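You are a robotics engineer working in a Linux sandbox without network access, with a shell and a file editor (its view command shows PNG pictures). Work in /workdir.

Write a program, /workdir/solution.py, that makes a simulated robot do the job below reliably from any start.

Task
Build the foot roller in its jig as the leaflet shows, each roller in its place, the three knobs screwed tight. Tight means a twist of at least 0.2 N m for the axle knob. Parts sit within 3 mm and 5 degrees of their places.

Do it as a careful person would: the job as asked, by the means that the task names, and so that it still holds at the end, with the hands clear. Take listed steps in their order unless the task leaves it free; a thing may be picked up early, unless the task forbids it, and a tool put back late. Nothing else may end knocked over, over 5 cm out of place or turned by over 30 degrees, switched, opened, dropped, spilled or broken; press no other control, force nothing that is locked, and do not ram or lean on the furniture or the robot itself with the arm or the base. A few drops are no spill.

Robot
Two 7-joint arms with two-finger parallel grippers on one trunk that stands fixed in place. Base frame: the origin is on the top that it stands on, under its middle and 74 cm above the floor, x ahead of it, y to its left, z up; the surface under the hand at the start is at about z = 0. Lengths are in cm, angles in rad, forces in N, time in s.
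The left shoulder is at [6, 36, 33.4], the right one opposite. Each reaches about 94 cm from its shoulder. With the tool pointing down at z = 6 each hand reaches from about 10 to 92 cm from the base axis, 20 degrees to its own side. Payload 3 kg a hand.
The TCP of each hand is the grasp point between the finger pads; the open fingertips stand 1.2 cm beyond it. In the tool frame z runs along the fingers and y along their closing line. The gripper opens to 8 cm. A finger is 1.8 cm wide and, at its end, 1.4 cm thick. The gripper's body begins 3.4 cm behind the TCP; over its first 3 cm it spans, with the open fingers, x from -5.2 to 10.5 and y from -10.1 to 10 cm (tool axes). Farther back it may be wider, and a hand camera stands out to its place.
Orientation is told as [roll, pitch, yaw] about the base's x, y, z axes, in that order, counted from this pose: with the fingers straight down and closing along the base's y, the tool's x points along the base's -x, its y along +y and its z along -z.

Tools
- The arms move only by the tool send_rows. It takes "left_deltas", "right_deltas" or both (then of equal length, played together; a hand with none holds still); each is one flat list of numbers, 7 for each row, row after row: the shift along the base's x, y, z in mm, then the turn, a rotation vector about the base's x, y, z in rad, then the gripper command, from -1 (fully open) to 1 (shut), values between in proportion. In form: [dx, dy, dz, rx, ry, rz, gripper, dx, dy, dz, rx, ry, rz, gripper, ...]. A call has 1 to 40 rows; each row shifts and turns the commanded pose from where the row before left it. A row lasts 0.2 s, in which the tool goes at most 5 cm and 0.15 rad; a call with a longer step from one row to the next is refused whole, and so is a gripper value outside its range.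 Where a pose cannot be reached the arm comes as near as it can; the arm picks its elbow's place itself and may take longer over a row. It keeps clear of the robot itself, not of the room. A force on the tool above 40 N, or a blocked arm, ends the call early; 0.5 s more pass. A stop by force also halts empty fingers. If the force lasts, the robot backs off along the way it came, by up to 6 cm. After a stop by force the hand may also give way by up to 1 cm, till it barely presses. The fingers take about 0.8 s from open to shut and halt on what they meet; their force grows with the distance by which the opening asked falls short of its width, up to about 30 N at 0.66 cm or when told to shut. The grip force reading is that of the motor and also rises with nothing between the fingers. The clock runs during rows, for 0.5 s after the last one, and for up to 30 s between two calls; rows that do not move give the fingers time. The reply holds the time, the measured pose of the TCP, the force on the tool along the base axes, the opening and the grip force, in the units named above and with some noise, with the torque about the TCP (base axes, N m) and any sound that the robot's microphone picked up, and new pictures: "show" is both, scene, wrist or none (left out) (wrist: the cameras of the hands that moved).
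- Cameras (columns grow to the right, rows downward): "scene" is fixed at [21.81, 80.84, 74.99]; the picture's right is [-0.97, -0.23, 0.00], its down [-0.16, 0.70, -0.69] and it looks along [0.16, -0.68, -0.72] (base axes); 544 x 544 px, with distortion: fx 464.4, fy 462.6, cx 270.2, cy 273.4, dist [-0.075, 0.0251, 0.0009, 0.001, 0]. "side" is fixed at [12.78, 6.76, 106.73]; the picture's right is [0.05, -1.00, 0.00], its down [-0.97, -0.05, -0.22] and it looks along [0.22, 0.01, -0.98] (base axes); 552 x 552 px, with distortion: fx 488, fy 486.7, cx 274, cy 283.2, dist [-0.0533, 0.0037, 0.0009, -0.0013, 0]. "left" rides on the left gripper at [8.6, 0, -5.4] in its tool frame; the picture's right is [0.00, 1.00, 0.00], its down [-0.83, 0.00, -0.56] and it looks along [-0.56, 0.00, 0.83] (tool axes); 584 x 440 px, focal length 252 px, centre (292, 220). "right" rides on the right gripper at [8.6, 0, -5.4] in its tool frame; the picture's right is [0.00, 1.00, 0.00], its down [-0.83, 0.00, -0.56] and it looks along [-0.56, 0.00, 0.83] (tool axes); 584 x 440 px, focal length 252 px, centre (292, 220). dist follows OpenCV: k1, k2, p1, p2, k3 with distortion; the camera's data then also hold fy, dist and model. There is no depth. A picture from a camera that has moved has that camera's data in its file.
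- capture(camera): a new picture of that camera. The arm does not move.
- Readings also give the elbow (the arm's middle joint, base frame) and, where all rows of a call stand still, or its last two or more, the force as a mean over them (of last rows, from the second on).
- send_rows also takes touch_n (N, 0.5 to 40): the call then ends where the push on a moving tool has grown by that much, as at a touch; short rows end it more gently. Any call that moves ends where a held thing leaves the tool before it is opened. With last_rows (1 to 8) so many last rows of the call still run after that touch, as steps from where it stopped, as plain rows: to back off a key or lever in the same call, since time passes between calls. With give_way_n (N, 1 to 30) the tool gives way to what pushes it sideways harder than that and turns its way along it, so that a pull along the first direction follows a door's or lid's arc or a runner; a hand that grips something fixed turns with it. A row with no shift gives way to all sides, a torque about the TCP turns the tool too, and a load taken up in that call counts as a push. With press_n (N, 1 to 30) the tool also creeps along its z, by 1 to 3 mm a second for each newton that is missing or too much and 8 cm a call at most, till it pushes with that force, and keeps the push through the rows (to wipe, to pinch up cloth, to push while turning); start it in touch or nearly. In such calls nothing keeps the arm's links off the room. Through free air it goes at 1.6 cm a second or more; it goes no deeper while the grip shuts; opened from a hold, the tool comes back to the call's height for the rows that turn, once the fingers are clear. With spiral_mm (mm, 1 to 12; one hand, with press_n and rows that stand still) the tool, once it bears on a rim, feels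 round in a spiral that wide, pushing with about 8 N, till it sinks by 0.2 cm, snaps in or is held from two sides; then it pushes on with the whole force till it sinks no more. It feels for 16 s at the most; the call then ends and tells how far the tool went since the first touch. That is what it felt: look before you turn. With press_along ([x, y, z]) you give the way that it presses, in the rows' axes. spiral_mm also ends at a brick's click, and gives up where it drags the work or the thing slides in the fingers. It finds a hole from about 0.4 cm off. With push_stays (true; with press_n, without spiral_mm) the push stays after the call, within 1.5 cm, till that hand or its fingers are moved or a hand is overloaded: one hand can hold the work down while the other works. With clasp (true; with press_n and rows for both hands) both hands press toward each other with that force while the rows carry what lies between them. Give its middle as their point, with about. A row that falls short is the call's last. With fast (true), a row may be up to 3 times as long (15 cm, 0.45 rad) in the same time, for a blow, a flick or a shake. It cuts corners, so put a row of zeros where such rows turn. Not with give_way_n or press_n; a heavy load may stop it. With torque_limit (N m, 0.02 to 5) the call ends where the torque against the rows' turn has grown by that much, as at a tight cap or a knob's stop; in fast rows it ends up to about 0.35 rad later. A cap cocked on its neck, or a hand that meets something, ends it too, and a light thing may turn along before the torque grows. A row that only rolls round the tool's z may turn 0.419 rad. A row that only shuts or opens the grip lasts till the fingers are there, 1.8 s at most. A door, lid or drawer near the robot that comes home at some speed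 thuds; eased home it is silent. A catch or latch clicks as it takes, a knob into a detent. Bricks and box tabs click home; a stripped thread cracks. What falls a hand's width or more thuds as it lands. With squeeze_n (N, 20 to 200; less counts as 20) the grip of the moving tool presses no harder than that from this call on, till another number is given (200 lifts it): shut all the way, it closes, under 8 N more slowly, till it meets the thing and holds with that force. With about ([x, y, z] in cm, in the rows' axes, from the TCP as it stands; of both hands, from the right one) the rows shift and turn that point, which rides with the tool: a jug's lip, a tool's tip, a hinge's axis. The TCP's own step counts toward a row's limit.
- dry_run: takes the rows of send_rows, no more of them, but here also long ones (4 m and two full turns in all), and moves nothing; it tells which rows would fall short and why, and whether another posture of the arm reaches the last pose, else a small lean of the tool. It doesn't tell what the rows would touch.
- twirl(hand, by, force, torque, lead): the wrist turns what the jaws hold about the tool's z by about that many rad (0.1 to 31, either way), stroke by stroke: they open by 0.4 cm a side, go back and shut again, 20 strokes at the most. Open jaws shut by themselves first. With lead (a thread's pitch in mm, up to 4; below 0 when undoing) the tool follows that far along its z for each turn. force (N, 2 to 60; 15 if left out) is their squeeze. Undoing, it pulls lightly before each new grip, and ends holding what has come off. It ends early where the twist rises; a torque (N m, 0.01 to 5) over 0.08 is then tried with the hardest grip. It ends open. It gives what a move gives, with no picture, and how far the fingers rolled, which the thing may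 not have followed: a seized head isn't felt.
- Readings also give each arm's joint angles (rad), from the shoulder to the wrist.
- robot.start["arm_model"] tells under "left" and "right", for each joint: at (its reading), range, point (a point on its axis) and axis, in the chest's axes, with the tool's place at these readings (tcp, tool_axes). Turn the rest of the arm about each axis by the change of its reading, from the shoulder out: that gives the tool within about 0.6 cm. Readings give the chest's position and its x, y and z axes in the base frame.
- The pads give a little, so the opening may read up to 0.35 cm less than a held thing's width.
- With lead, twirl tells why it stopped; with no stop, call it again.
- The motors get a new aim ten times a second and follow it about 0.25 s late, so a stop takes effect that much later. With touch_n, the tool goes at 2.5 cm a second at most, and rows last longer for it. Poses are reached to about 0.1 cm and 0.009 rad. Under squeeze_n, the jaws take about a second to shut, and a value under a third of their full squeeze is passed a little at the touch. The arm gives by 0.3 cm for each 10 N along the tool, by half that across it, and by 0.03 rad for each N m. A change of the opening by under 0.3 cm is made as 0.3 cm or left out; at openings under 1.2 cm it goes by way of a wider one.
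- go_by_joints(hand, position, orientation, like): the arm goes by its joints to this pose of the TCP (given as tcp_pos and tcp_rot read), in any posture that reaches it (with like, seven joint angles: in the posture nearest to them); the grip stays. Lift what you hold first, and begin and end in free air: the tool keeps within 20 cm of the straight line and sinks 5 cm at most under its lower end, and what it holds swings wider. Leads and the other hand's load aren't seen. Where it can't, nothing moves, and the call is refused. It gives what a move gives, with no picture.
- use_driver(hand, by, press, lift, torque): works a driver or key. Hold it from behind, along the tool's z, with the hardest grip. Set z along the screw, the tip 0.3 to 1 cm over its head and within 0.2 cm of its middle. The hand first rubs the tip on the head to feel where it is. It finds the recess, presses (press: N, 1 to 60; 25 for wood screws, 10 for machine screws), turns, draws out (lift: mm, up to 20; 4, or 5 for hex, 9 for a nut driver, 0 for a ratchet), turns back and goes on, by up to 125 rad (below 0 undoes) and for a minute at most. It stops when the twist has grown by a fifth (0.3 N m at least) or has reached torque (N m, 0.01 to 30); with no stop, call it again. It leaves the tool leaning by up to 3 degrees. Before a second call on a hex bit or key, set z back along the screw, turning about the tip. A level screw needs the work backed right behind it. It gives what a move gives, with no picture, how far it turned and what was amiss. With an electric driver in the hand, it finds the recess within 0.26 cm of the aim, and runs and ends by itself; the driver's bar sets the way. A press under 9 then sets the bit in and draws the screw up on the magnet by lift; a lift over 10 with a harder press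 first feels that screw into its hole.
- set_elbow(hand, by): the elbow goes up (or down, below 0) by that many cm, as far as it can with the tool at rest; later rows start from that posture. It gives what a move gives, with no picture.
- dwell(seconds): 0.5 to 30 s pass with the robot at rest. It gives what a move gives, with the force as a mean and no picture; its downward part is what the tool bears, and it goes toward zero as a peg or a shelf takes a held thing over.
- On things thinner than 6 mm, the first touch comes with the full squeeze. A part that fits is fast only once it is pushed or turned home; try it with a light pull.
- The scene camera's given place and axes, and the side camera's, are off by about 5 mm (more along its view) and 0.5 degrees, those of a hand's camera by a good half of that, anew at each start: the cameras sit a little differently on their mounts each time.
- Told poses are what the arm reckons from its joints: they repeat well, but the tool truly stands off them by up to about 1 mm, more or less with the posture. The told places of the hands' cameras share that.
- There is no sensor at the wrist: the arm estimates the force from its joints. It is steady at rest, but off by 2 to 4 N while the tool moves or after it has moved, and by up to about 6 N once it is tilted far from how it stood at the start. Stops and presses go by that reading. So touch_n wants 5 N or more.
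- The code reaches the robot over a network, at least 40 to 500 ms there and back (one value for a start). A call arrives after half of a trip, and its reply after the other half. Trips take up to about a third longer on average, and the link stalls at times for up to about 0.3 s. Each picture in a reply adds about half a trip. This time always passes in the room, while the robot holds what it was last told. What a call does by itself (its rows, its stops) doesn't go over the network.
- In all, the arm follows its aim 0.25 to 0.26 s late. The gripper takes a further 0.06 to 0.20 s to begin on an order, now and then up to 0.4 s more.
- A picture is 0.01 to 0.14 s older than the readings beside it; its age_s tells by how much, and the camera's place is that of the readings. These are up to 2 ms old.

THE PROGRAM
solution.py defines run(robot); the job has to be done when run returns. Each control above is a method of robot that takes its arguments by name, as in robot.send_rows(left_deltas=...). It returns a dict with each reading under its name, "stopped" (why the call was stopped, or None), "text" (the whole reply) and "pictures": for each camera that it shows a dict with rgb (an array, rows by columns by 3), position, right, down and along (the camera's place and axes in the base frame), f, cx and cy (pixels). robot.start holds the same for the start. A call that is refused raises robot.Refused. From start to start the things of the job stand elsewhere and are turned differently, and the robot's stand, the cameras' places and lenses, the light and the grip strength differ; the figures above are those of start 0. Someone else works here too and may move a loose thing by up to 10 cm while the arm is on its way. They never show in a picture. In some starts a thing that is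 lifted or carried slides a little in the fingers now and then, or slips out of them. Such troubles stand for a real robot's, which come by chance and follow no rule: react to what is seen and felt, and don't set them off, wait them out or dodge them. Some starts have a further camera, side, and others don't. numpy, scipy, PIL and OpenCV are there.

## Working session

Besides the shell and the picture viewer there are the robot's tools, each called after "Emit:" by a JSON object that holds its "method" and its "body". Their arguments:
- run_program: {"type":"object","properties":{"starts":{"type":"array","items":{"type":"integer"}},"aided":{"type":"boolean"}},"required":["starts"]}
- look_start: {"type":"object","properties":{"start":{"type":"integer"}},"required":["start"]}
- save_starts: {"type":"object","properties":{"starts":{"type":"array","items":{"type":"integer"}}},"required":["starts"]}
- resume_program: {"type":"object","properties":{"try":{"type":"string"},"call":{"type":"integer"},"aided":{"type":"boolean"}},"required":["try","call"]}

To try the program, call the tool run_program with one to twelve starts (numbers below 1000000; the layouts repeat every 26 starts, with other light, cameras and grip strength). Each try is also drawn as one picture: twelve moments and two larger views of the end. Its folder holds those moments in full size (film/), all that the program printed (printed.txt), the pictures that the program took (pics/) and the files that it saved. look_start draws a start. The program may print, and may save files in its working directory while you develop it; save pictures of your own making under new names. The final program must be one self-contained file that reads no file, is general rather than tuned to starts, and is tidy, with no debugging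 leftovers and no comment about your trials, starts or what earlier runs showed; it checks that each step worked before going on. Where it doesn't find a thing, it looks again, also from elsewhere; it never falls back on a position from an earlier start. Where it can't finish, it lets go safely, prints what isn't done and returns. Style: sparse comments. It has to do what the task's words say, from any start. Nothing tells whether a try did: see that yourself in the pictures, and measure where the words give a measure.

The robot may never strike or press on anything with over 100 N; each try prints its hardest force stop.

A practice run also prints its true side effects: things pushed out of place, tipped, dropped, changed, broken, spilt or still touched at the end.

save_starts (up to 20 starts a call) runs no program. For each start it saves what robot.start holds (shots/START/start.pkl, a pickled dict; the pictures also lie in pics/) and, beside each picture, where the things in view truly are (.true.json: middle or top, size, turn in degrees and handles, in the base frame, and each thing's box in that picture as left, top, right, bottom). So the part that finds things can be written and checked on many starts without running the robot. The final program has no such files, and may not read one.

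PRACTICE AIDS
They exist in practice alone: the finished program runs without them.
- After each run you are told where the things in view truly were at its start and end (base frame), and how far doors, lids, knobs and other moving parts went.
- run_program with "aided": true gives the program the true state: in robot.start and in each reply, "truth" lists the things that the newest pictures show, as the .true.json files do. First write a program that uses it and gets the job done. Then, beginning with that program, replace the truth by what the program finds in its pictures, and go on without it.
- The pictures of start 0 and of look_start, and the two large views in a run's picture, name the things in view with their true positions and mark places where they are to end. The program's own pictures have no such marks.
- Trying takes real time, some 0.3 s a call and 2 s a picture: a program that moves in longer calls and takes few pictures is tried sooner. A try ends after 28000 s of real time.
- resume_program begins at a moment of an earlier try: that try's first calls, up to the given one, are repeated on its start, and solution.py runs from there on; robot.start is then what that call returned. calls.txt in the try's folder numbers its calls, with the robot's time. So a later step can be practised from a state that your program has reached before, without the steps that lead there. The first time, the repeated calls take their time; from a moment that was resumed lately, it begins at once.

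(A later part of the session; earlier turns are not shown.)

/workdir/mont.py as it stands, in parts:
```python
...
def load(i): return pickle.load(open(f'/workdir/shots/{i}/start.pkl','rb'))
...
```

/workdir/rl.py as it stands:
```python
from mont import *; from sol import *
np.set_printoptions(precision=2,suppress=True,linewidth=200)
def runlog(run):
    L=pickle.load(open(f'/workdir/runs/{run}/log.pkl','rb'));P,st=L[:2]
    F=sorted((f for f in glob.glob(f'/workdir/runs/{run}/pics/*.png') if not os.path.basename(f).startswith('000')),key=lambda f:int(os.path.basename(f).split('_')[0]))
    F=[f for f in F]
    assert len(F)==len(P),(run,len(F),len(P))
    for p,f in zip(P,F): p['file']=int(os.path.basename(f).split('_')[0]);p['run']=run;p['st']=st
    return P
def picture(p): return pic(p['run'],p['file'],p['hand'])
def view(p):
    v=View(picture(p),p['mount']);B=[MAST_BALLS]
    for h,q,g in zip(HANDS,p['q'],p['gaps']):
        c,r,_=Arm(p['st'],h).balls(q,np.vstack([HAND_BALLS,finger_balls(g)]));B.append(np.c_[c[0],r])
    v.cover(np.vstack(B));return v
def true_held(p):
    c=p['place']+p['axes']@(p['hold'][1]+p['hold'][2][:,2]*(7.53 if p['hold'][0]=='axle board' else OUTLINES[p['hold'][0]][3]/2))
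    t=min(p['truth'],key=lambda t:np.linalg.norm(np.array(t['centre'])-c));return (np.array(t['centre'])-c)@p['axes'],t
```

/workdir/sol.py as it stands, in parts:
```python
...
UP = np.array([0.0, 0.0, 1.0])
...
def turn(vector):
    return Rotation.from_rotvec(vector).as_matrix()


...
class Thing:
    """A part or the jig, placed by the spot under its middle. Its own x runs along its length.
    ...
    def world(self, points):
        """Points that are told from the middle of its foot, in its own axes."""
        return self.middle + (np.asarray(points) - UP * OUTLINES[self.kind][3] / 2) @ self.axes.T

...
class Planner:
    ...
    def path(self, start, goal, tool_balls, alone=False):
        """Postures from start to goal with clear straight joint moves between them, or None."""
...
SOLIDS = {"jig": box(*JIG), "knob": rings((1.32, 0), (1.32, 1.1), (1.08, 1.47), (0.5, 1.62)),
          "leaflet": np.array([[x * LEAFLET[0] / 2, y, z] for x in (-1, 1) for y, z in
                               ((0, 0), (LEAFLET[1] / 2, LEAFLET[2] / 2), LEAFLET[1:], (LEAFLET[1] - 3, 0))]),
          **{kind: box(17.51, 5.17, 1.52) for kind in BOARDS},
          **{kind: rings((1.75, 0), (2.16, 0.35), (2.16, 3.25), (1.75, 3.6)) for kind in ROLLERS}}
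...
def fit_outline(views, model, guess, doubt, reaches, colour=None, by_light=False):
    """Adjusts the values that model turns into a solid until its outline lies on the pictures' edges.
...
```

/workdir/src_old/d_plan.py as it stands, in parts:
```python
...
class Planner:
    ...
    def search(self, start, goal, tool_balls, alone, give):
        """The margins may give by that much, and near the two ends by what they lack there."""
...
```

```bash
cd /workdir && cat > t52.py <<'E'
from rl import *
import re
for run in sorted(os.path.basename(d) for d in glob.glob('runs/02[2367]_start*')):
    try: P=runlog(run)
    except Exception as e: continue
    k=[i for i,p in enumerate(P) if p['hold'] and p['hold'][0]=='axle board' and p['tag']=='seat_board']
    if not k: continue
    p=P[k[-1]+1];v=view(p);t=[t for t in p['truth'] if 'axle board' in t['name']][0]
    C=pickle.load(open(f'runs/{run}/calls.pkl','rb'));q=P[k[-1]]
    L=[l for l in open(f'runs/{run}/out.txt') if 'touch_n' in l and q['n']<int(re.search(r'#(\d+)',l)[1])<p['n']]
    lev=[float(re.search(r'\[([^\]]*)\]',l)[1].split()[2]) for l in L]
    g=Thing('axle board',p['jig'][0]+UP*0.8,p['jig'][1])
    def model(x): return g.world(SOLIDS['axle board']@turn(x[3:]).T+x[:3])
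    x,s=fit_outline([v],model,np.zeros(6),[0.3,0.3,0.3,0.003,0.05,0.01],(1.0,0.5,0.3),'board')
    print(run,t['centre'][2],t['tilt'],lev,x[:3],np.degrees(x[3:]),round(s,2))
E
python3 t52.py
```

```text
022_start1 8.3 0 [0.74, 0.74] [ 0.02 -0.03  0.01] [-0.   -0.05  0.03] 0.77
022_start11 8.3 0 [0.81, 0.78] [0.1  0.01 0.  ] [-0.   -0.05 -0.02] 0.79
022_start13 8.3 0 [0.78, 0.68] [-0.04  0.   -0.01] [-0.   -0.41  0.07] 0.69
022_start14 8.3 0 [0.65] [-0.01  0.12 -0.01] [-0.   -1.54  0.15] 0.54
022_start20 8.3 0 [0.76, 0.78] [ 0.05 -0.01 -0.01] [-0.   -0.38  0.06] 0.78
022_start5 8.3 0 [0.75, 0.71] [ 0.05 -0.01  0.05] [-0.   -0.15  0.01] 0.64
023_start22 8.3 0 [0.78, 0.74] [ 0.02 -0.05  0.01] [-0.   -0.28  0.02] 0.5
023_start24 8.3 0 [0.76, 0.75] [ 0.05  0.03 -0.04] [-0.    0.08  0.01] 0.48
023_start25 8.3 0 [0.65, 0.65] [-0.    0.1  -0.06] [-0.   -0.59  0.08] 0.64
023_start26 8.3 0 [1.12, 1.03] [ 0.05 -0.03 -0.01] [-0.    0.11 -0.01] 0.68
023_start28 8.3 0 [0.68, 0.69] [ 0.01 -0.01 -0.  ] [-0.    0.09 -0.02] 0.64
023_start30 8.3 0 [0.78, 0.76] [ 0.04 -0.08  0.  ] [ 0.01 -0.28 -0.06] 0.8
023_start33 8.3 0 [1.15, 1.05] [ 0.01 -0.01  0.03] [-0.   -0.13  0.  ] 0.65
023_start36 8.3 0 [0.52] [ 0.03  0.   -0.05] [-0.   -0.09  0.03] 0.71
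023_start41 8.3 0 [1.16, 1.12] [ 0.07  0.05 -0.01] [-0.    0.81 -0.11] 0.4
023_start42 8.3 0 [1.13, 1.11] [-0.09  0.03 -0.02] [-0.   -0.93  0.1 ] 0.47
023_start45 8.3 0 [0.73, 0.73] [-0.03 -0.06 -0.02] [ 0.    0.07 -0.01] 0.76
023_start55 8.3 0 [1.21, 1.18] [-0.06  0.01 -0.05] [0.   0.17 0.  ] 0.94
026_start24 8.3 0 [0.78, 0.76] [ 0.01  0.08 -0.02] [-0.   -0.65  0.05] 0.5
026_start25 8.3 0 [0.66, 0.66] [ 0.02  0.02 -0.01] [-0.   -0.4   0.08] 0.69
026_start41 8.3 0 [0.97, 0.93] [ 0.04  0.05 -0.01] [-0.   -0.17  0.02] 0.12
026_start50 8.3 0 [0.7, 0.7] [ 0.02 -0.02 -0.01] [-0.   -0.52  0.07] 0.74
026_start53 8.3 0 [0.75, 0.74] [0.03 0.02 0.01] [-0.01 -0.28  0.05] 0.83
026_start57 8.3 0 [0.77, 0.76] [ 0.12 -0.    0.02] [-0.   -0.06 -0.01] 0.71
026_start63 8.3 0 [1.12, 1.1] [-0.09  0.05  0.04] [-0.   -0.67  0.06] 0.56
026_start66 8.3 0 [0.78, 0.75] [ 0.04 -0.01 -0.1 ] [-0.    0.06 -0.05] 0.59
026_start69 8.3 0 [0.68, 0.66] [-0.06 -0.05 -0.04] [0.01 0.03 0.01] 0.93
026_start72 8.3 0 [] [-0.02  0.04  0.  ] [-0.   -1.54  0.14] 0.6
026_start75 8.3 0 [1.16, 1.12] [-0.02 -0.07 -0.04] [ 0.01  0.   -0.  ] 0.94
027_start30 8.7 3 [1.3, 1.28, 1.12, 1.09] [ 0.67 -0.19  0.15] [ 0.   -2.   -0.06] 0.94
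027_start42 8.3 0 [1.07, 1.03] [-0.04 -0.   -0.07] [0.01 0.08 0.01] 0.94
027_start53 8.3 0 [0.75, 0.74] [0.04 0.01 0.05] [-0.   -0.49  0.04] 0.7
027_start60 8.3 0 [0.67, 0.67] [ 0.04 -0.01  0.04] [-0.   -0.17  0.02] 0.67
027_start69 8.7 3 [1.05, 1.04] [-0.44 -0.14  0.14] [0.   2.41 0.18] 0.94
027_start72 8.3 0 [0.88, 0.87] [-0.08 -0.14 -0.07] [ 0.01 -0.25 -0.04] 0.77
```

```bash
cd /workdir && cp dev_plain.py dev.py && cat dev.py && cat mk.sh && wc -l src/*.py && cat src/h_job.py
```

```text
# ---- development logging
import sys,os,time,pickle,functools,traceback
np.set_printoptions(precision=2,suppress=True,linewidth=200)
class Spy:
    def __init__(s,robot):
        s.r=robot;s.start=robot.start;s.Refused=robot.Refused;s.n=0;s.t=0;s.truth=robot.start.get('truth');s.pics=[];s.job=None;s.tag='';s.shares=[];s.calls=[];s.leaf=None
    def __getattr__(s,name):
        f=getattr(s.r,name)
        def call(**k):
            s.n+=1
            try: r=f(**k)
            except s.Refused as e:
                print(f'  #{s.n} REFUSED {name} {str(e)[:40]}',np.array(k.get('position',0)),k.get('hand'));raise
            s.t=r.get('t',s.t)
            if r.get('truth'): s.truth=r['truth']
            s.calls.append((s.n,name,s.tag,k,{a:b for a,b in r.items() if a not in('pictures','truth')},[h.aim for h in s.job.hands]))
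            for t in r.get('truth') or ():
                if 'leaflet' in t['name']:
                    if s.leaf and t['centre']!=s.leaf: print(f'  #{s.n} LEAFLET MOVED',s.leaf,t['centre'])
                    s.leaf=t['centre']
            if name=='go_by_joints' and np.abs(np.array(r[k['hand']+'_joint angles'])-k['like']).max()>0.3: print(f'  #{s.n} POSTURE',np.array(r[k['hand']+'_joint angles']),np.array(k['like']))
            if name=='dry_run':
                if 'short' in r['text']: print(f'  #{s.n} DRY',r['text'][-170:])
                return r
            opts={a:b for a,b in k.items() if a in('touch_n','press_n','spiral_mm','by')}
            if name=='capture':
                h=[h for h in s.job.hands if h.name==k['camera']][0]
                s.pics.append(dict(n=s.n,tag=s.tag,hand=h.name,place=h.place,axes=h.axes,gap=h.gap,mount=h.mount,q=[x.q for x in s.job.hands],gaps=[x.gap for x in s.job.hands],hold=h.hold and (h.hold.thing.kind,h.hold.place,h.hold.axes),truth=r.get('truth'),jig=h.jig and (h.jig.place,h.jig.yaw)))
                if h.hold and r.get('truth'):
                    c=h.held_place()+(h.axes@h.hold.axes)[:,2]*(7.53 if h.hold.thing.kind=='axle board' else OUTLINES[h.hold.thing.kind][3]/2)
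                    t=min(r['truth'],key=lambda t:np.linalg.norm(np.array(t['centre'])-c))
                    print(f"  #{s.n} pic{len(s.pics)} inhand {t['name']} err(tool) {(np.array(t['centre'])-c)@h.axes} tilt {t['tilt']} yaw {t['yaw']} vs {np.degrees(np.arctan2(*(h.axes@h.hold.axes)[1::-1,0])):.1f}")
            elif r.get('stopped') or name=='twirl' or 'spiral_mm' in k:
                h=k.get('hand') or ('left' if 'left_deltas' in k else 'right')
                extra=' '.join(l for l in r['text'].split('\n') if not l.startswith(('left_','right_','t:','chest','truth')))[:260] if name=='twirl' or 'spiral_mm' in k else r['stopped'][:90]
                H=s.job.hands[HANDS.index(h)];foot=np.array(r[h+'_tcp_pos'])+(H.axes@H.hold.place if H.hold else 0)
                print(f"  #{s.n} {name} {opts} {foot} F{r[h+'_ft_force']} gap {r[h+'_finger_gap']} {extra}")
            return r
        return call
def brief(x):
    if isinstance(x,Hand): return x.name
    if isinstance(x,Thing): return f'{x.kind}@{x.place[:2]}'+(f' lean{x.lean:.1f} yaw{x.yaw:.2f}' if x.lean else '')
    if isinstance(x,Approach): return f'cost{x.cost:.1f} tilt{np.arccos(np.clip(-x.axes[2,2],-1,1)):.2f} yaw{yaw_of(x.axes):.1f}'
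    if isinstance(x,Step): return f'{x.kind},{x.axle},{x.height:.1f}'
    if isinstance(x,np.ndarray): return str(x)
    return str(x)[:70]
def traced(name):
    f=getattr(Job,name)
    @functools.wraps(f)
    def g(self,*a,**k):
        R=self.robot;old=R.tag;R.tag=name
        if name not in QUIET: print(f'#{R.n} t{R.t:.0f} cpu{time.process_time():.0f} pic{len(R.pics)} {name}',*map(brief,a))
        try: r=f(self,*a,**k)
        finally: R.tag=old
        if name=='take' and not r: print('  take -> False')
        if name=='calibrate': print('  mount',a[0].mount[:3]*10,np.degrees(a[0].mount[3:]),a[0].jig and (a[0].jig.place,round(np.degrees(a[0].jig.yaw),2)))
        if name=='survey': print('  missing',self.missing(),len(self.scene.things))
        return r
    setattr(Job,name,g)
QUIET=('view_from','make_room','presence','thread_roller','seat_board','screw_knob')
for n_ in ('survey','calibrate','take','set_aside','make_room','fit','recover','view_from','thread_roller','seat_board','screw_knob','stand_up','stop'):
    if hasattr(Job,n_): traced(n_)
_pres=Job.presence
def _pres2(self,hand,goal):
    for r in _pres(self,hand,goal):
        self.robot.shares.append((goal.kind[:3],round(float(r),2)));yield r
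Job.presence=_pres2
_init=Job.__init__
def _init2(self,robot):
    robot.job=self;_init(self,robot)
Job.__init__=_init2
_travel=Hand.travel
def _travel2(self,goal,then=(),polite=False):
    try: return _travel(self,goal,then,polite)
    except Slipped: raise
    except Trouble as e:
        R=self.robot;print(f'  #{R.n} travel failed: {e}',self.q,goal)
        raise
Hand.travel=_travel2
_run=run
def run(robot):
    sys.stdout=open('out.txt','w',1);spy=Spy(robot)
    try: _run(spy)
    except Exception: traceback.print_exc(file=sys.stdout)
    print('END',spy.n,spy.t,'cpu',time.process_time(),'low shares',[x for x in spy.shares if x[1]<0.9])
    pickle.dump(spy.calls,open('calls.pkl','wb'))
    pickle.dump((spy.pics,{k:v for k,v in robot.start.items() if k!='pictures'}),open('log.pkl','wb'))
cd /workdir && cat src/*.py > sol.py && cat sol.py dev.py > solution.py && python -c "import solution" && (python -m pyflakes sol.py 2>/dev/null; true)
   76 src/a_head.py
  110 src/b_arm.py
  107 src/c_room.py
  143 src/d_plan.py
   93 src/e_view.py
  265 src/f_find.py
   59 src/f_scene.py
  257 src/g_hand.py
  537 src/h_job.py
 1647 total
TILTS = (0.25, -0.3, 0.45, -0.45, -0.6, 0.65, 0.9, 1.05)
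ODD_TILTS = (0.08, -0.08, 0.16, -0.18, 0.35, -0.38, 0.55, -0.52, 0.78)
JIG_VIEWS = ((0, 20), (1, 31), (1, 16), (2, 31), (2, 20), (3, 15))
CELLS = GROUND[::10, ::10].reshape(-1, 3)
TIP_Z, SHOULDER_Z = JIG[2] + AXLE_TOP, JIG[2] + AXLE_SHOULDER

# A step puts a part of this kind over that axle (-1, 0 or 1), with its foot at that height.
Step = namedtuple("Step", "kind axle height")
STEPS = [Step("axle board", 0, JIG[2]),
         *(Step(kind, axle, JIG[2] + BOARD[2] + layer * ROLLER_H)
           for layer, kinds in enumerate(LAYERS) for axle, kind in zip((-1, 0, 1), kinds)),
         Step("side board", 0, SHOULDER_Z),
         *(Step("knob", axle, SHOULDER_Z + BOARD[2]) for axle in (-1, 0, 1))]
RELEASE_Z = TIP_Z - 5.45
# A knob that is stiff before it has turned this far is not yet down on the board.
LEAST_SCREWING = 8 * np.pi

# How far off its place each part may come down and still go in.
PLAY = {"axle board": 0.12, "side board": 0.08, "knob": 0.055, **dict.fromkeys(ROLLERS, 0.11)}
OFFSETS = np.stack(np.meshgrid(*[np.linspace(-0.7, 0.7, 71)] * 2, 0.0, indexing="ij"), -1)[:, :, 0]


def slot(jig, step):
    return Thing(step.kind, jig.world([step.axle * PITCH, 0, step.height]), jig.yaw)


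def tilt_cost(tilt):
    return 4 + 4 * abs(tilt) if tilt else 0.0


class Job:
    def __init__(self, robot):
        self.robot = robot
        self.scene = Scene()
        self.hands = [Hand(robot, name, self.scene) for name in HANDS]
        for hand, other in (self.hands, self.hands[::-1]):
            hand.pair(other)
        self.scene.widen(self.robot_balls() + [0, 0, 0, 2])
        self.left_to_do = list(STEPS)
        self.setbacks = []
        self.roomy = []
        self.unchecked = None

    def robot_balls(self, loaded=True):
        return np.vstack([MAST_BALLS, *(hand.hull(loaded=loaded) for hand in self.hands)])

    def look(self, hand, at_work=False):
        """A picture from a hand. At work, the held part and the build are not masked."""
        view = View(self.robot.capture(camera=hand.name)["pictures"][hand.name], hand.mount)
        view.cover(self.robot_balls(not at_work), self.scene.screens(not at_work))
        return view

    # Finding things

    def vantages(self, interest):
        """Postures to look from, each with its hand and the cells that it takes in; the most telling first."""
        options = []
        for hand in self.hands:
            nodes, slack = hand.planner.free_nodes(hand.tool_balls(), alone=True)
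            places, axes = hand.arm.forward(nodes)
            easy = (slack > 2) & (np.abs(nodes[:, 2]) < 0.1) & (places[:, 1] * np.sign(hand.arm.shoulder[1]) > -3)
            nodes, places, axes = nodes[easy], places[easy], axes[easy]
            rays = CELLS - (places + axes @ CAMERA_PLACE)[:, None]
            right, down, along = (rays @ (axes @ CAMERA_AXES)).transpose(2, 0, 1)
            reach = np.linalg.norm(rays, axis=2)
            seen = (np.abs(right) < along) & (np.abs(down + along / 4) < along / 2) & (-rays[..., 2] > 0.62 * reach)
            worth = (seen * np.minimum(1, (55 / reach) ** 2)) @ interest / (1 + 0.15 * np.abs(nodes - hand.q).max(1))
            options += [(worth[k], hand, nodes[k], seen[k]) for k in np.argsort(-worth)[:3]]
        return [option[1:] for option in sorted(options, key=lambda option: -option[0])]

    def look_round(self, near=None, count=14):
        """Takes new views of the table into the scene, first round a given place; yields each with its hand."""
        interest = np.exp(-np.hypot((CELLS[:, 0] - 28) / 42, CELLS[:, 1] / 75) ** 6) + 0.02
        if near is not None:
            interest += 30 * np.exp(-(np.linalg.norm(CELLS[:, :2] - near[:2], axis=1) / 14) ** 2)
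        for _ in range(count):
            unseen = np.where(self.scene.table[::10, ::10].ravel(), 0.3, 1.0)
            for hand, posture, cells in self.vantages(interest * unseen * (self.scene.wall_distance(CELLS) > -12)):
                try:
                    hand.travel(posture)
                except Trouble:
                    continue
                view = self.look(hand)
                self.scene.update(view)
                interest[cells] *= np.where(view.shows(CELLS[cells]), 0.15, 0.6)
                yield hand, view
                break

    def missing(self):
        kinds = [step.kind for step in self.left_to_do]
        return {kind for kind in kinds if kinds.count(kind) > len(self.scene.loose(kind))}

    def survey(self):
        views = [View(picture) for picture in self.robot.start["pictures"].values()]
        for view in views:
            view.cover(self.robot_balls())
            self.scene.chart(view)
        for hand in self.hands:
            hand.shift(UP * max(0.0, 37 - hand.place[2]))
        views, takers = [], []
        for hand, view in self.look_round():
            views.append(view)
            takers.append(hand)
            if len(views) > 1 and not self.scene.leaflet:
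                self.scene.leaflet = find_leaflet(views, self.scene.table)
                for earlier in views if self.scene.leaflet else ():
                    earlier.cover(solids=self.scene.screens(False))
                    self.scene.update(earlier)
            if len(views) > 3 and self.scene.jig and not self.missing():
                break
        if not self.scene.jig:
            raise Trouble("the jig is not to be seen")
        self.scene.leaflet = fit_thing(views, self.scene.leaflet, (1.5, 0.8))[0]
        for hand in self.hands:
            self.calibrate(hand)
        for hand, view in zip(takers, views):
            view.remount(hand.mount)
        self.scene.leaflet = fit_thing(views, self.scene.leaflet, (1.5, 0.8))[0]
        if not any(hand.jig for hand in self.hands):
            self.scene.things.remove(self.scene.jig)
            self.scene.jig = None
            raise Trouble("the jig is not where it seemed to be")

    def view_from(self, hand, place, yaw):
        """A picture with the fingers straight down at a place, or as little above it as can be; else None."""
        for extra in (0, 5, 10):
            q, good = hand.arm.inverse([place + UP * extra] * 3, tool_axes(yaw), np.array(SWIVELS[:3]))
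            for posture in q[good & (hand.planner.slack(q, hand.tool_balls(), alone=True) > 0)][:1]:
                try:
                    hand.travel(posture)
                except Trouble:
                    continue
                return self.look(hand, at_work=True)
        return None

    def calibrate(self, hand):
        """Learns how the hand's camera sits, and where this arm has the jig."""
        for rise in (0, 4):
            jig = self.scene.jig
            views = [self.view_from(hand, jig.place + UP * (height + rise), jig.yaw + quarter * np.pi / 2)
                     for quarter, height in JIG_VIEWS]
            views = [view for view in views if view]
            if len(views) < 3:
                continue
            mount, jig, support = fit_mount(views, self.scene.jig)
            if support > 0.4:
                hand.mount, hand.jig = mount, jig
                self.scene.jig.place, self.scene.jig.yaw = jig.place, jig.yaw
                for view in views[1::2]:
                    self.scene.update(view)
                return

    # Taking parts

    def grasp(self, hand, thing, tilt=0.0):
        """The best way for a hand to come at a part, or None."""
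        grip = GRIPS[thing.kind]
        count = {"side board": 2, "axle board": 8}.get(thing.kind, 24)
        turns = np.arange(count) * 2 * np.pi / count
        turns = turns[np.abs(wrap(turns, np.pi / 2)) < 0.3] if thing.lies else turns
        choices = ((0, -2.5, 2.5, -4.5, 4.5), (0, 0.65)) if thing.kind == "side board" else (0, 0)
        turns, shifts, rises = (grid.ravel() for grid in np.meshgrid(turns, *choices))
        axes = np.array([tool_axes(thing.yaw + angle, tilt) for angle in turns])
        places = thing.place + np.outer(shifts, heading(thing.yaw))
        places[:, 2] = np.maximum(grip.height + rises, hand_depth(tilt) + 0.25)
        places += UP * 0.6 * bool(tilt) if thing.kind == "axle board" else -0.5 * axes[:, :, 2] * [1, 1, 0]
        holds = [Hold.of(thing, *pose) for pose in zip(places, axes)]
        costs = tilt_cost(tilt) + np.abs(np.sin(turns)) * (thing.kind in BOARDS) + np.abs(shifts) + 5 * rises
        costs += [30 * hold.release()[0] for hold in holds] + 40 * np.abs(wrap(turns, np.pi / 2)) * thing.lies
        for by, way in self.setbacks:
            if by is hand and thing.covers(way.place, 1.5):
                costs += 2 + 5 * (np.linalg.norm(axes - way.axes, axis=(1, 2)) < 0.7)
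        balls = np.vstack([HAND_BALLS, finger_balls(grip.opening)])
        if tilt and thing.kind != "axle board":
            load = holds[0].balls()
            load[:, 3] = np.minimum(load[:, 3] - 0.6, self.scene.distance(thing.middle[None], [thing]) - 1.2)
            balls = np.vstack([balls, load])
        return hand.planner.approach(places, axes, balls, hand.q, [thing], costs)

    def choose(self, things, tilts=TILTS):
        """The hand, the part and the way of the easiest grasp, or None."""
        options = []
        for tilt in (0.0, *tilts):
            if any(way.cost < tilt_cost(tilt) + 1 for *_, way in options):
< truncated lines 286-334 >
...if endwise else grip.least < hand.gap < grip.most):
            gap = hand.gap
            hand.grip(grip.opening)
            raise Trouble(f"the fingers closed to {gap} cm on the {thing.kind} part")
        if found.kind != "axle board":
            found.yaw += wrap(yaw_of(hand.axes) - found.yaw, np.pi / 2 if found.lies else 2 * np.pi)
        hand.hold = Hold.of(found, hand.place, hand.axes)
        self.scene.things.remove(thing)
        self.setbacks.pop()
        hand.shift(UP * 1.0)
        hand.leave()
        return True

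    def free_spots(self, hand, reach):
        """Places with bare table that far round them, well within the hand's reach; the best first."""
        bare = cv2.distanceTransform(self.scene.table.astype(np.uint8), cv2.DIST_L2, 5) * CELL
        spots, bare = GROUND[::5, ::5].reshape(-1, 3), bare[::5, ::5].ravel()
        along, across, _ = np.abs((spots - self.scene.jig.place) @ self.scene.jig.axes).T
        from_build = outside(along - BOARD[0] / 2, across - BOARD[1] / 2)
        from_arms = [np.linalg.norm((spots - each.arm.shoulder)[:, :2], axis=1) for each in (hand, hand.other)]
        room = np.minimum(self.scene.distance(spots), bare + 2) - reach
        from_walls = self.scene.wall_distance(spots)
        merit = (np.minimum(room, 7) + 0.3 * np.minimum(from_walls, 25)
                 + 0.3 * np.minimum(spots[:, 0], 24) - 0.3 * np.abs(from_arms[0] - 48) - 0.05 * from_build)
        good = (room > 1.5) & (from_build > reach + 8) & (from_arms[1] > reach + 20) & (from_walls > 15)
        chosen = []
        for spot in spots[good][np.argsort(-merit[good])]:
            if all(np.linalg.norm(spot - other) > 5 for other in chosen):
                chosen.append(spot)
                yield spot
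            if len(chosen) == 25:
                return

    def set_aside(self, hand):
        """Puts the held part on a free spot, as nearly upright as the hand can, to be taken from straight above."""
        hold, kind, options = hand.hold, hand.hold.thing.kind, []
        _, tilt, lean = hold.release()
        axes = np.array([tool_axes(yaw, tilt) for yaw in np.arange(12) * np.pi / 6])
        lowest, clear = -(hold.solid() @ axes[0, 2]).min(), hand_depth(tilt) + 0.15
        offsets = UP * (max(lowest, clear) + 1.0) - axes @ hold.solid().mean(0) * [1, 1, 0]
        for spot in self.free_spots(hand, OUTLINES[kind][0] + OUTLINES[kind][2]):
            if any(by is hand and np.linalg.norm((old.place - spot)[:2]) < 8 for by, old in self.setbacks):
                continue
            way = hand.planner.approach(spot + offsets, axes, hand.tool_balls(), hand.q)
            if way:
                along, _, up = (way.axes @ hold.axes).T
                thing = Thing(kind, spot, np.arctan2(up[0], -up[1]) if lean else np.arctan2(along[1], along[0]), lean)
                again = self.choose([thing], TILTS if lean else ())
                options += [(way.cost + again[2].cost + (again[0] is not hand), way, thing)] if again else []
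                if options and (options[-1][0] < 1.5 or len(options) == (3 if lean else 12)):
                    break
        if not options:
            raise Trouble(f"there is no free spot for the {kind} part")
        _, way, thing = min(options, key=lambda option: option[0])
        self.setbacks.append((hand, way))
        hand.enter(way)
        self.setbacks.pop()
        hand.line(way.place - 2.0 * way.axes[:, 2])
        hand.line(way.place, step=1.0, touch_n=6)
        hand.touch_down(hand.held_place()[2] + max(lowest - 0.6, clear) - hand.place[2], 0.3)
        thing.blur = 1.0
        hand.let_go()
        self.scene.things.append(thing)
        hand.leave()

    def fetch(self, kind):
        """Gives the hand that then holds a part of that kind, in a way that it can be fitted."""
        search = None
        for _ in range(24):
            choice = self.choose(self.scene.loose(kind)) or self.choose(self.scene.loose(kind), ODD_TILTS)
            if not choice:
                search = search or self.look_round()
                if not next(search, None):
                    break
            elif self.take(*choice):
                hand = choice[0]
                if kind == "axle board" or (hand.axes[2, 2] < -0.999 and not hand.hold.thing.lean):
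                    return hand
                self.set_aside(hand)
        raise Trouble(f"no {kind} part is in reach")

    def make_room(self):
        """Moves away the parts that could not be reached once the build stands beside them."""
        scene = self.scene
        for _ in range(4):
            near = [thing for thing in scene.loose("side board", *ROUND) if scene.jig.covers(thing.place, 14)
                    and not any(thing.is_near(old, 0.7, 0.1) for old in self.roomy)]
            things = scene.things
            scene.things = [scene.jig, *scene.loose("side board", *ROUND), *(slot(scene.jig, step) for step in STEPS)]
            self.roomy += [thing for thing in near if self.choose([thing])]
            scene.things = things
            choice = self.choose([thing for thing in near if thing not in self.roomy])
            if not choice:
                return
            if self.take(*choice):
                self.set_aside(choice[0])

    # Building

    def hold_over(self, hand, goal, height):
        """Brings the held part upright over its place, with its foot at that height."""
        yaw = goal.yaw + np.pi * ((hand.axes @ hand.hold.axes)[:, 0] @ goal.axes[:, 0] < 0)
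        hand.line(*hand.hold.tool_pose(goal.place * [1, 1, 0] + UP * height, yaw))

    def lower(self, hand, goal, height, depth, tries):
        """Lowers the held part toward a height until its foot is below depth. False if it keeps landing on a rim.

        Each touch rules out the places round it, and the next is made where the way in most likely is.
        """
        spread = np.linalg.norm(OFFSETS @ hand.axes * [1, 1.4, 0], axis=2)
        belief = np.exp(-(spread / 0.11) ** 2 / 2) + 0.03 * np.exp(-(spread / 0.3) ** 2 / 2)
        step = 0.5 if goal.kind in ROLLERS else 0.2
        for _ in range(tries):
            level = hand.touch_down(height, step)
            if level < depth:
                return True
            away = np.linalg.norm(OFFSETS - (hand.held_place() - goal.place) * [1, 1, 0], axis=2)
            play = PLAY[goal.kind]
            if goal.kind in ROLLERS and level > (TIP_Z + SHOULDER_Z) / 2:
                play = 0.26
            elif goal.kind in ROLLERS:
                belief[away > 0.36] *= 0.05
            belief[away < play] *= 0.1
            best = OFFSETS.reshape(-1, 3)[cv2.GaussianBlur(belief, (0, 0), 30 * play).argmax()]
            hand.shift(UP * 0.35)
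            hand.shift((goal.place + best - hand.aim[0] - hand.aim[1] @ hand.hold.place) * [1, 1, 0])
        return False

    def seat_board(self, hand, goal):
        for _ in range(2):
            hand.hold = fit_hold(self.look(hand, at_work=True), hand.place, hand.axes, hand.hold)
            self.hold_over(hand, goal, (FENCE_TOP if goal.kind == "axle board" else TIP_Z) + 0.7)
            if self.lower(hand, goal, goal.place[2] - 0.5, goal.place[2] + 0.4, 6):
                return hand.let_go()
            hand.shift(UP * (hand.way.hover[2] - hand.place[2]))
        raise Trouble(f"the {goal.kind} does not go into its place")

    def thread_roller(self, hand, goal):
        self.hold_over(hand, goal, TIP_Z + 1.0)
        if not self.lower(hand, goal, RELEASE_Z, RELEASE_Z + 0.5, 9):
            raise Trouble(f"the {goal.kind} roller does not go onto its axle")
        hand.let_go()

    def seat_knob(self, hand, goal):
        """Feels the top of the stud from off its middle and sets the knob in below that."""
        aside = 0.35 * hand.axes[:, 1]
        for _ in range(3):
            self.hold_over(hand, Thing("knob", goal.place + aside, goal.yaw), TIP_Z + 1.0)
            top, gap = hand.touch_down(TIP_Z - 0.7, 0.2), hand.gap
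            hand.shift(UP * 0.35)
            hand.shift(-aside)
            if abs(top - TIP_Z - 0.25) > 0.6 or not self.lower(hand, goal, top - 0.8, top - 0.16, 16):
                break
            # A grip that has changed its width may have slid down the knob instead.
            if abs(hand.gap - gap) < 0.05:
                return
            hand.shift(UP * 0.8)
        raise Trouble("the knob does not go onto its stud")

    def tighten(self, hand, goal):
        """Screws down the knob that sits on its stud between the fingers."""
        hand.hold, seated, rolled = None, hand.place[2], 0.0
        for angle in (2.3, *[14.0] * 6):
            reply = hand.twirl(angle)
            rolled += reply["fingers rolled"]
            if "rose to the torque" in reply["text"] and rolled > LEAST_SCREWING:
                return
            if hand.gap < GRIPS["knob"].least or hand.place[2] > seated + 0.18:
                break
            hand.line(goal.place + UP * max(hand.place[2] - goal.place[2], 1.6), hand.way.axes)
        if hand.gap > GRIPS["knob"].least and "still held" in hand.twirl(-min(rolled + 10, 31))["text"]:
            knob = Thing("knob", hand.place - UP * GRIPS["knob"].height, yaw_of(hand.axes))
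            hand.hold, hand.opening, hand.width = Hold.of(knob, hand.place, hand.axes), 0.0, hand.gap
            raise Trouble("the knob does not take its thread")
        hand.grip(GRIPS["knob"].opening)
        raise Slipped("knob", hand.place)

    def screw_knob(self, hand, goal):
        self.seat_knob(hand, goal)
        self.tighten(hand, goal)

    def presence(self, hand, goal):
        """Looks across the row at a part's place; yields, from either side, the share of its top that is seen."""
        length, width, rounding, height = OUTLINES[goal.kind]
        beyond = -0.1 if goal.kind == "knob" else 0.65 * width + 0.45 * rounding
        rim = hand.jig.world([[x, y, JIG[2]] for x in (-10.5, 10.5) for y in (-3, -1, 1, 3)])
        for yaw in sorted(goal.yaw + np.array([-0.5, 0.5]) * np.pi,
                          key=lambda yaw: abs(hand.q[6] - hand.arm.sense * wrap(yaw - yaw_of(hand.axes)) + 0.8)):
            toward = tool_axes(yaw)[:, 0]
            view = self.view_from(hand, goal.place * [1, 1, 0] + 4 * toward + UP * 26, yaw)
            if view:
                spots = [goal.world([x * (length + rounding), 0, height - 0.15]) - (beyond + y) * toward
                         for x in (-0.55, -0.45, 0.45, 0.55) for y in (-0.15, 0, 0.15)]
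                blue, green, _ = sample(view.tones, view.project(spots)).T
                grey = np.clip(np.median(sample(view.tones, view.project(rim))[:, 0]), -0.42, -0.26)
                wooden = (blue < grey - 0.13) & (green < 0.18)
                yield np.mean(green > 0.18 if goal.kind == "studded" else ~wooden if goal.kind == "knob" else wooden)

    def fit(self, step):
        hand = self.fetch(step.kind)
        goal = slot(hand.jig, step)
        built = [thing for thing in self.scene.things if thing.built]
        height = {"knob": TIP_Z - 0.3, **dict.fromkeys(ROLLERS, RELEASE_Z)}.get(step.kind, step.height)
        poses = [hand.hold.tool_pose(goal.place * [1, 1, 0] + UP * height, goal.yaw + swing) for swing in (0, np.pi)]
        way = hand.planner.approach(*map(np.array, zip(*poses)), hand.tool_balls(), hand.q, built)
        if not way:
            raise Trouble(f"the {hand.name} hand can't reach the jig")
        hand.enter(way)
        action = {"knob": self.screw_knob, **dict.fromkeys(BOARDS, self.seat_board)}.get(step.kind, self.thread_roller)
        try:
            action(hand, goal)
            sure = True
        except Slipped:
            # What slips on its axle may still get to its place.
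            if step.kind in BOARDS:
                raise
            hand.grip(GRIPS[step.kind].opening)
            sure = False
        goal.built = True
        self.scene.things.append(goal)
        self.unchecked = hand, way, goal, sure

    def check(self):
        """Strikes the last step off the list, unless the part is not seen in its place."""
        hand, way, goal, sure = self.unchecked
        hand.leave()
        present = sure
        for share in self.presence(hand, goal):
            present = share > (0.1 if sure else 0.6)
            if present:
                break
        if present and goal.kind == "knob" and not sure:
            hand.enter(way)
            hand.line(way.place + UP * 2)
            hand.line(way.place, step=1.0, touch_n=8)
            self.tighten(hand, goal)
        self.unchecked = None
        if not present:
            self.scene.things.remove(goal)
            raise Slipped(goal.kind, goal.place)
        self.left_to_do.pop(0)

    def advance(self):
        if not self.unchecked:
            self.fit(self.left_to_do[0])
        self.check()

    def recover(self, trouble=None):
        for hand in self.hands:
            if not hand.hold and hand.opening < 1:
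                hand.grip(4.5)
            hand.leave()
            if hand.hold:
                self.set_aside(hand)
        if isinstance(trouble, Slipped):
            for _ in self.look_round(trouble.place, 6):
                if trouble.kind not in self.missing():
                    break

    def attempt(self, action):
        """Tries an action until it works: fifteen times at most, and seven times for the same trouble."""
        troubles = []
        while True:
            try:
                if troubles:
                    self.recover(troubles[-1])
                return action()
            except (Trouble, self.robot.Refused) as trouble:
                troubles.append(trouble)
                if len(troubles) == 15 or sum(str(old) == str(trouble) for old in troubles) == 7:
                    raise Trouble(str(trouble)) from trouble
                print(f"Trying again: {trouble}.")

    def work(self):
        self.attempt(self.survey)
        while self.left_to_do:
            self.attempt(self.make_room)
            self.attempt(self.advance)

    def withdraw(self):
        for hand in self.hands:
            with suppress(Trouble, self.robot.Refused):
                hand.avoid(np.array([[*self.scene.jig.place + UP * TIP_Z / 2, 17.0]]))

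    def stop(self):
        """Puts down what is still held: on a free spot, or else right under the hand."""
        with suppress(Trouble, self.robot.Refused):
            self.recover()
        for hand in self.hands:
            with suppress(Trouble, self.robot.Refused):
                if hand.hold:
                    hand.touch_down(0.0, 0.5)
                    hand.let_go()
                    hand.shift(UP * 8)


def run(robot):
    job = Job(robot)
    try:
        job.work()
        job.withdraw()
        print("The foot roller is built and its three knobs are tight.")
    except Trouble as trouble:
        job.stop()
        print(f"Stopped: {trouble}. Not fitted:", ", ".join(step.kind for step in job.left_to_do))
```

```bash
cd /workdir && sed -n 172,232p src/h_job.py; cat ed.py
```

```text
                costs += 2 + 5 * (np.linalg.norm(axes - way.axes, axis=(1, 2)) < 0.7)
        balls = np.vstack([HAND_BALLS, finger_balls(grip.opening)])
        if tilt and thing.kind != "axle board":
            load = holds[0].balls()
            load[:, 3] = np.minimum(load[:, 3] - 0.6, self.scene.distance(thing.middle[None], [thing]) - 1.2)
            balls = np.vstack([balls, load])
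        return hand.planner.approach(places, axes, balls, hand.q, [thing], costs)

    def choose(self, things, tilts=TILTS):
        """The hand, the part and the way of the easiest grasp, or None."""
        options = []
        for tilt in (0.0, *tilts):
            if any(way.cost < tilt_cost(tilt) + 1 for *_, way in options):
                break
            ways = [(hand, thing, self.grasp(hand, thing, tilt)) for thing in things for hand in self.hands if hand.jig]
            options += [option for option in ways if option[2]]
        return min(options, key=lambda option: option[2].cost, default=None)

    def locate(self, hand, thing):
        """Where exactly a part is, seen from just over it; None if it is not there."""
        view = self.look(hand)
        if thing.kind in ROUND and view.steepness(thing.place) > 0.5:
            found, support = fit_round(view, thing, (0.8, 0.4))
        else:
            found, support = fit_thing([view], thing, (0.8, 0.4))
        if found.kind in ROLLERS and not found.lean:
            bore, contrast = find_hole(view, found.place + UP * (ROLLER_H - 0.1), np.eye(3), BORE_R, 0.5)
            if contrast > 0.4:
                found.place[:2], support = bore[:2], max(support, contrast / 2)
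        found.blur = view.blur(found.place)
        return found if support > 0.4 else None

    def take(self, hand, thing, way):
        """Comes at a part, looks at it twice, grips and lifts it. False if it isn't where it was seen."""
        grip, planned = GRIPS[thing.kind], thing
        hand.leave()
        hand.grip(grip.opening)
        self.setbacks.append((hand, way))
        hand.enter(way)
        self.scene.update(self.look(hand))
        thing = next((new for new in self.scene.loose(thing.kind) if new.is_near(planned, 0.6, 0.06)), None)
        if not thing or hand.planner.slack(way.postures, hand.tool_balls(), True, [thing], alone=True).min() < -0.3:
            self.setbacks.pop()
            return False

        hand.line(way.place - 4.8 * way.axes[:, 2])
        found = self.locate(hand, planned)
        if not found or not found.is_near(planned, 1.0, 0.1):
            self.scene.things.remove(thing)
            self.scene.things += [found] if found and found.kind in ROUND else []
            hand.leave()
            self.scene.update(self.look(hand))
            return False
        swing = turn(UP * wrap(found.yaw - planned.yaw, np.pi) * (found.lies or found.kind in BOARDS))
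        place, axes = found.place + swing @ (way.place - planned.place), swing @ way.axes
        hand.line(place - 4.0 * axes[:, 2], axes)
        if not any(hand.line(place, step=1.0, touch_n=force) or np.linalg.norm(hand.place - place) < 0.3
                   for force in (8, 10)):
            raise Trouble(f"the fingers met something on their way to the {thing.kind} part")
        hand.grip(0.0)
        endwise = found.lies and abs(found.axes[:, 2] @ hand.axes[:, 1]) > 0.7
def sub(f,a,b):
    f='/workdir/'+f;s=open(f).read();assert s.count(a)==1,(f,a,s.count(a));open(f,'w').write(s.replace(a,b))
def between(f,a,b,new):
    f='/workdir/'+f;s=open(f).read();assert s.count(a)==1,(f,a,s.count(a));i=s.index(a);j=s.index(b,i+1) if b else len(s);open(f,'w').write(s[:i]+new+s[j:])
```

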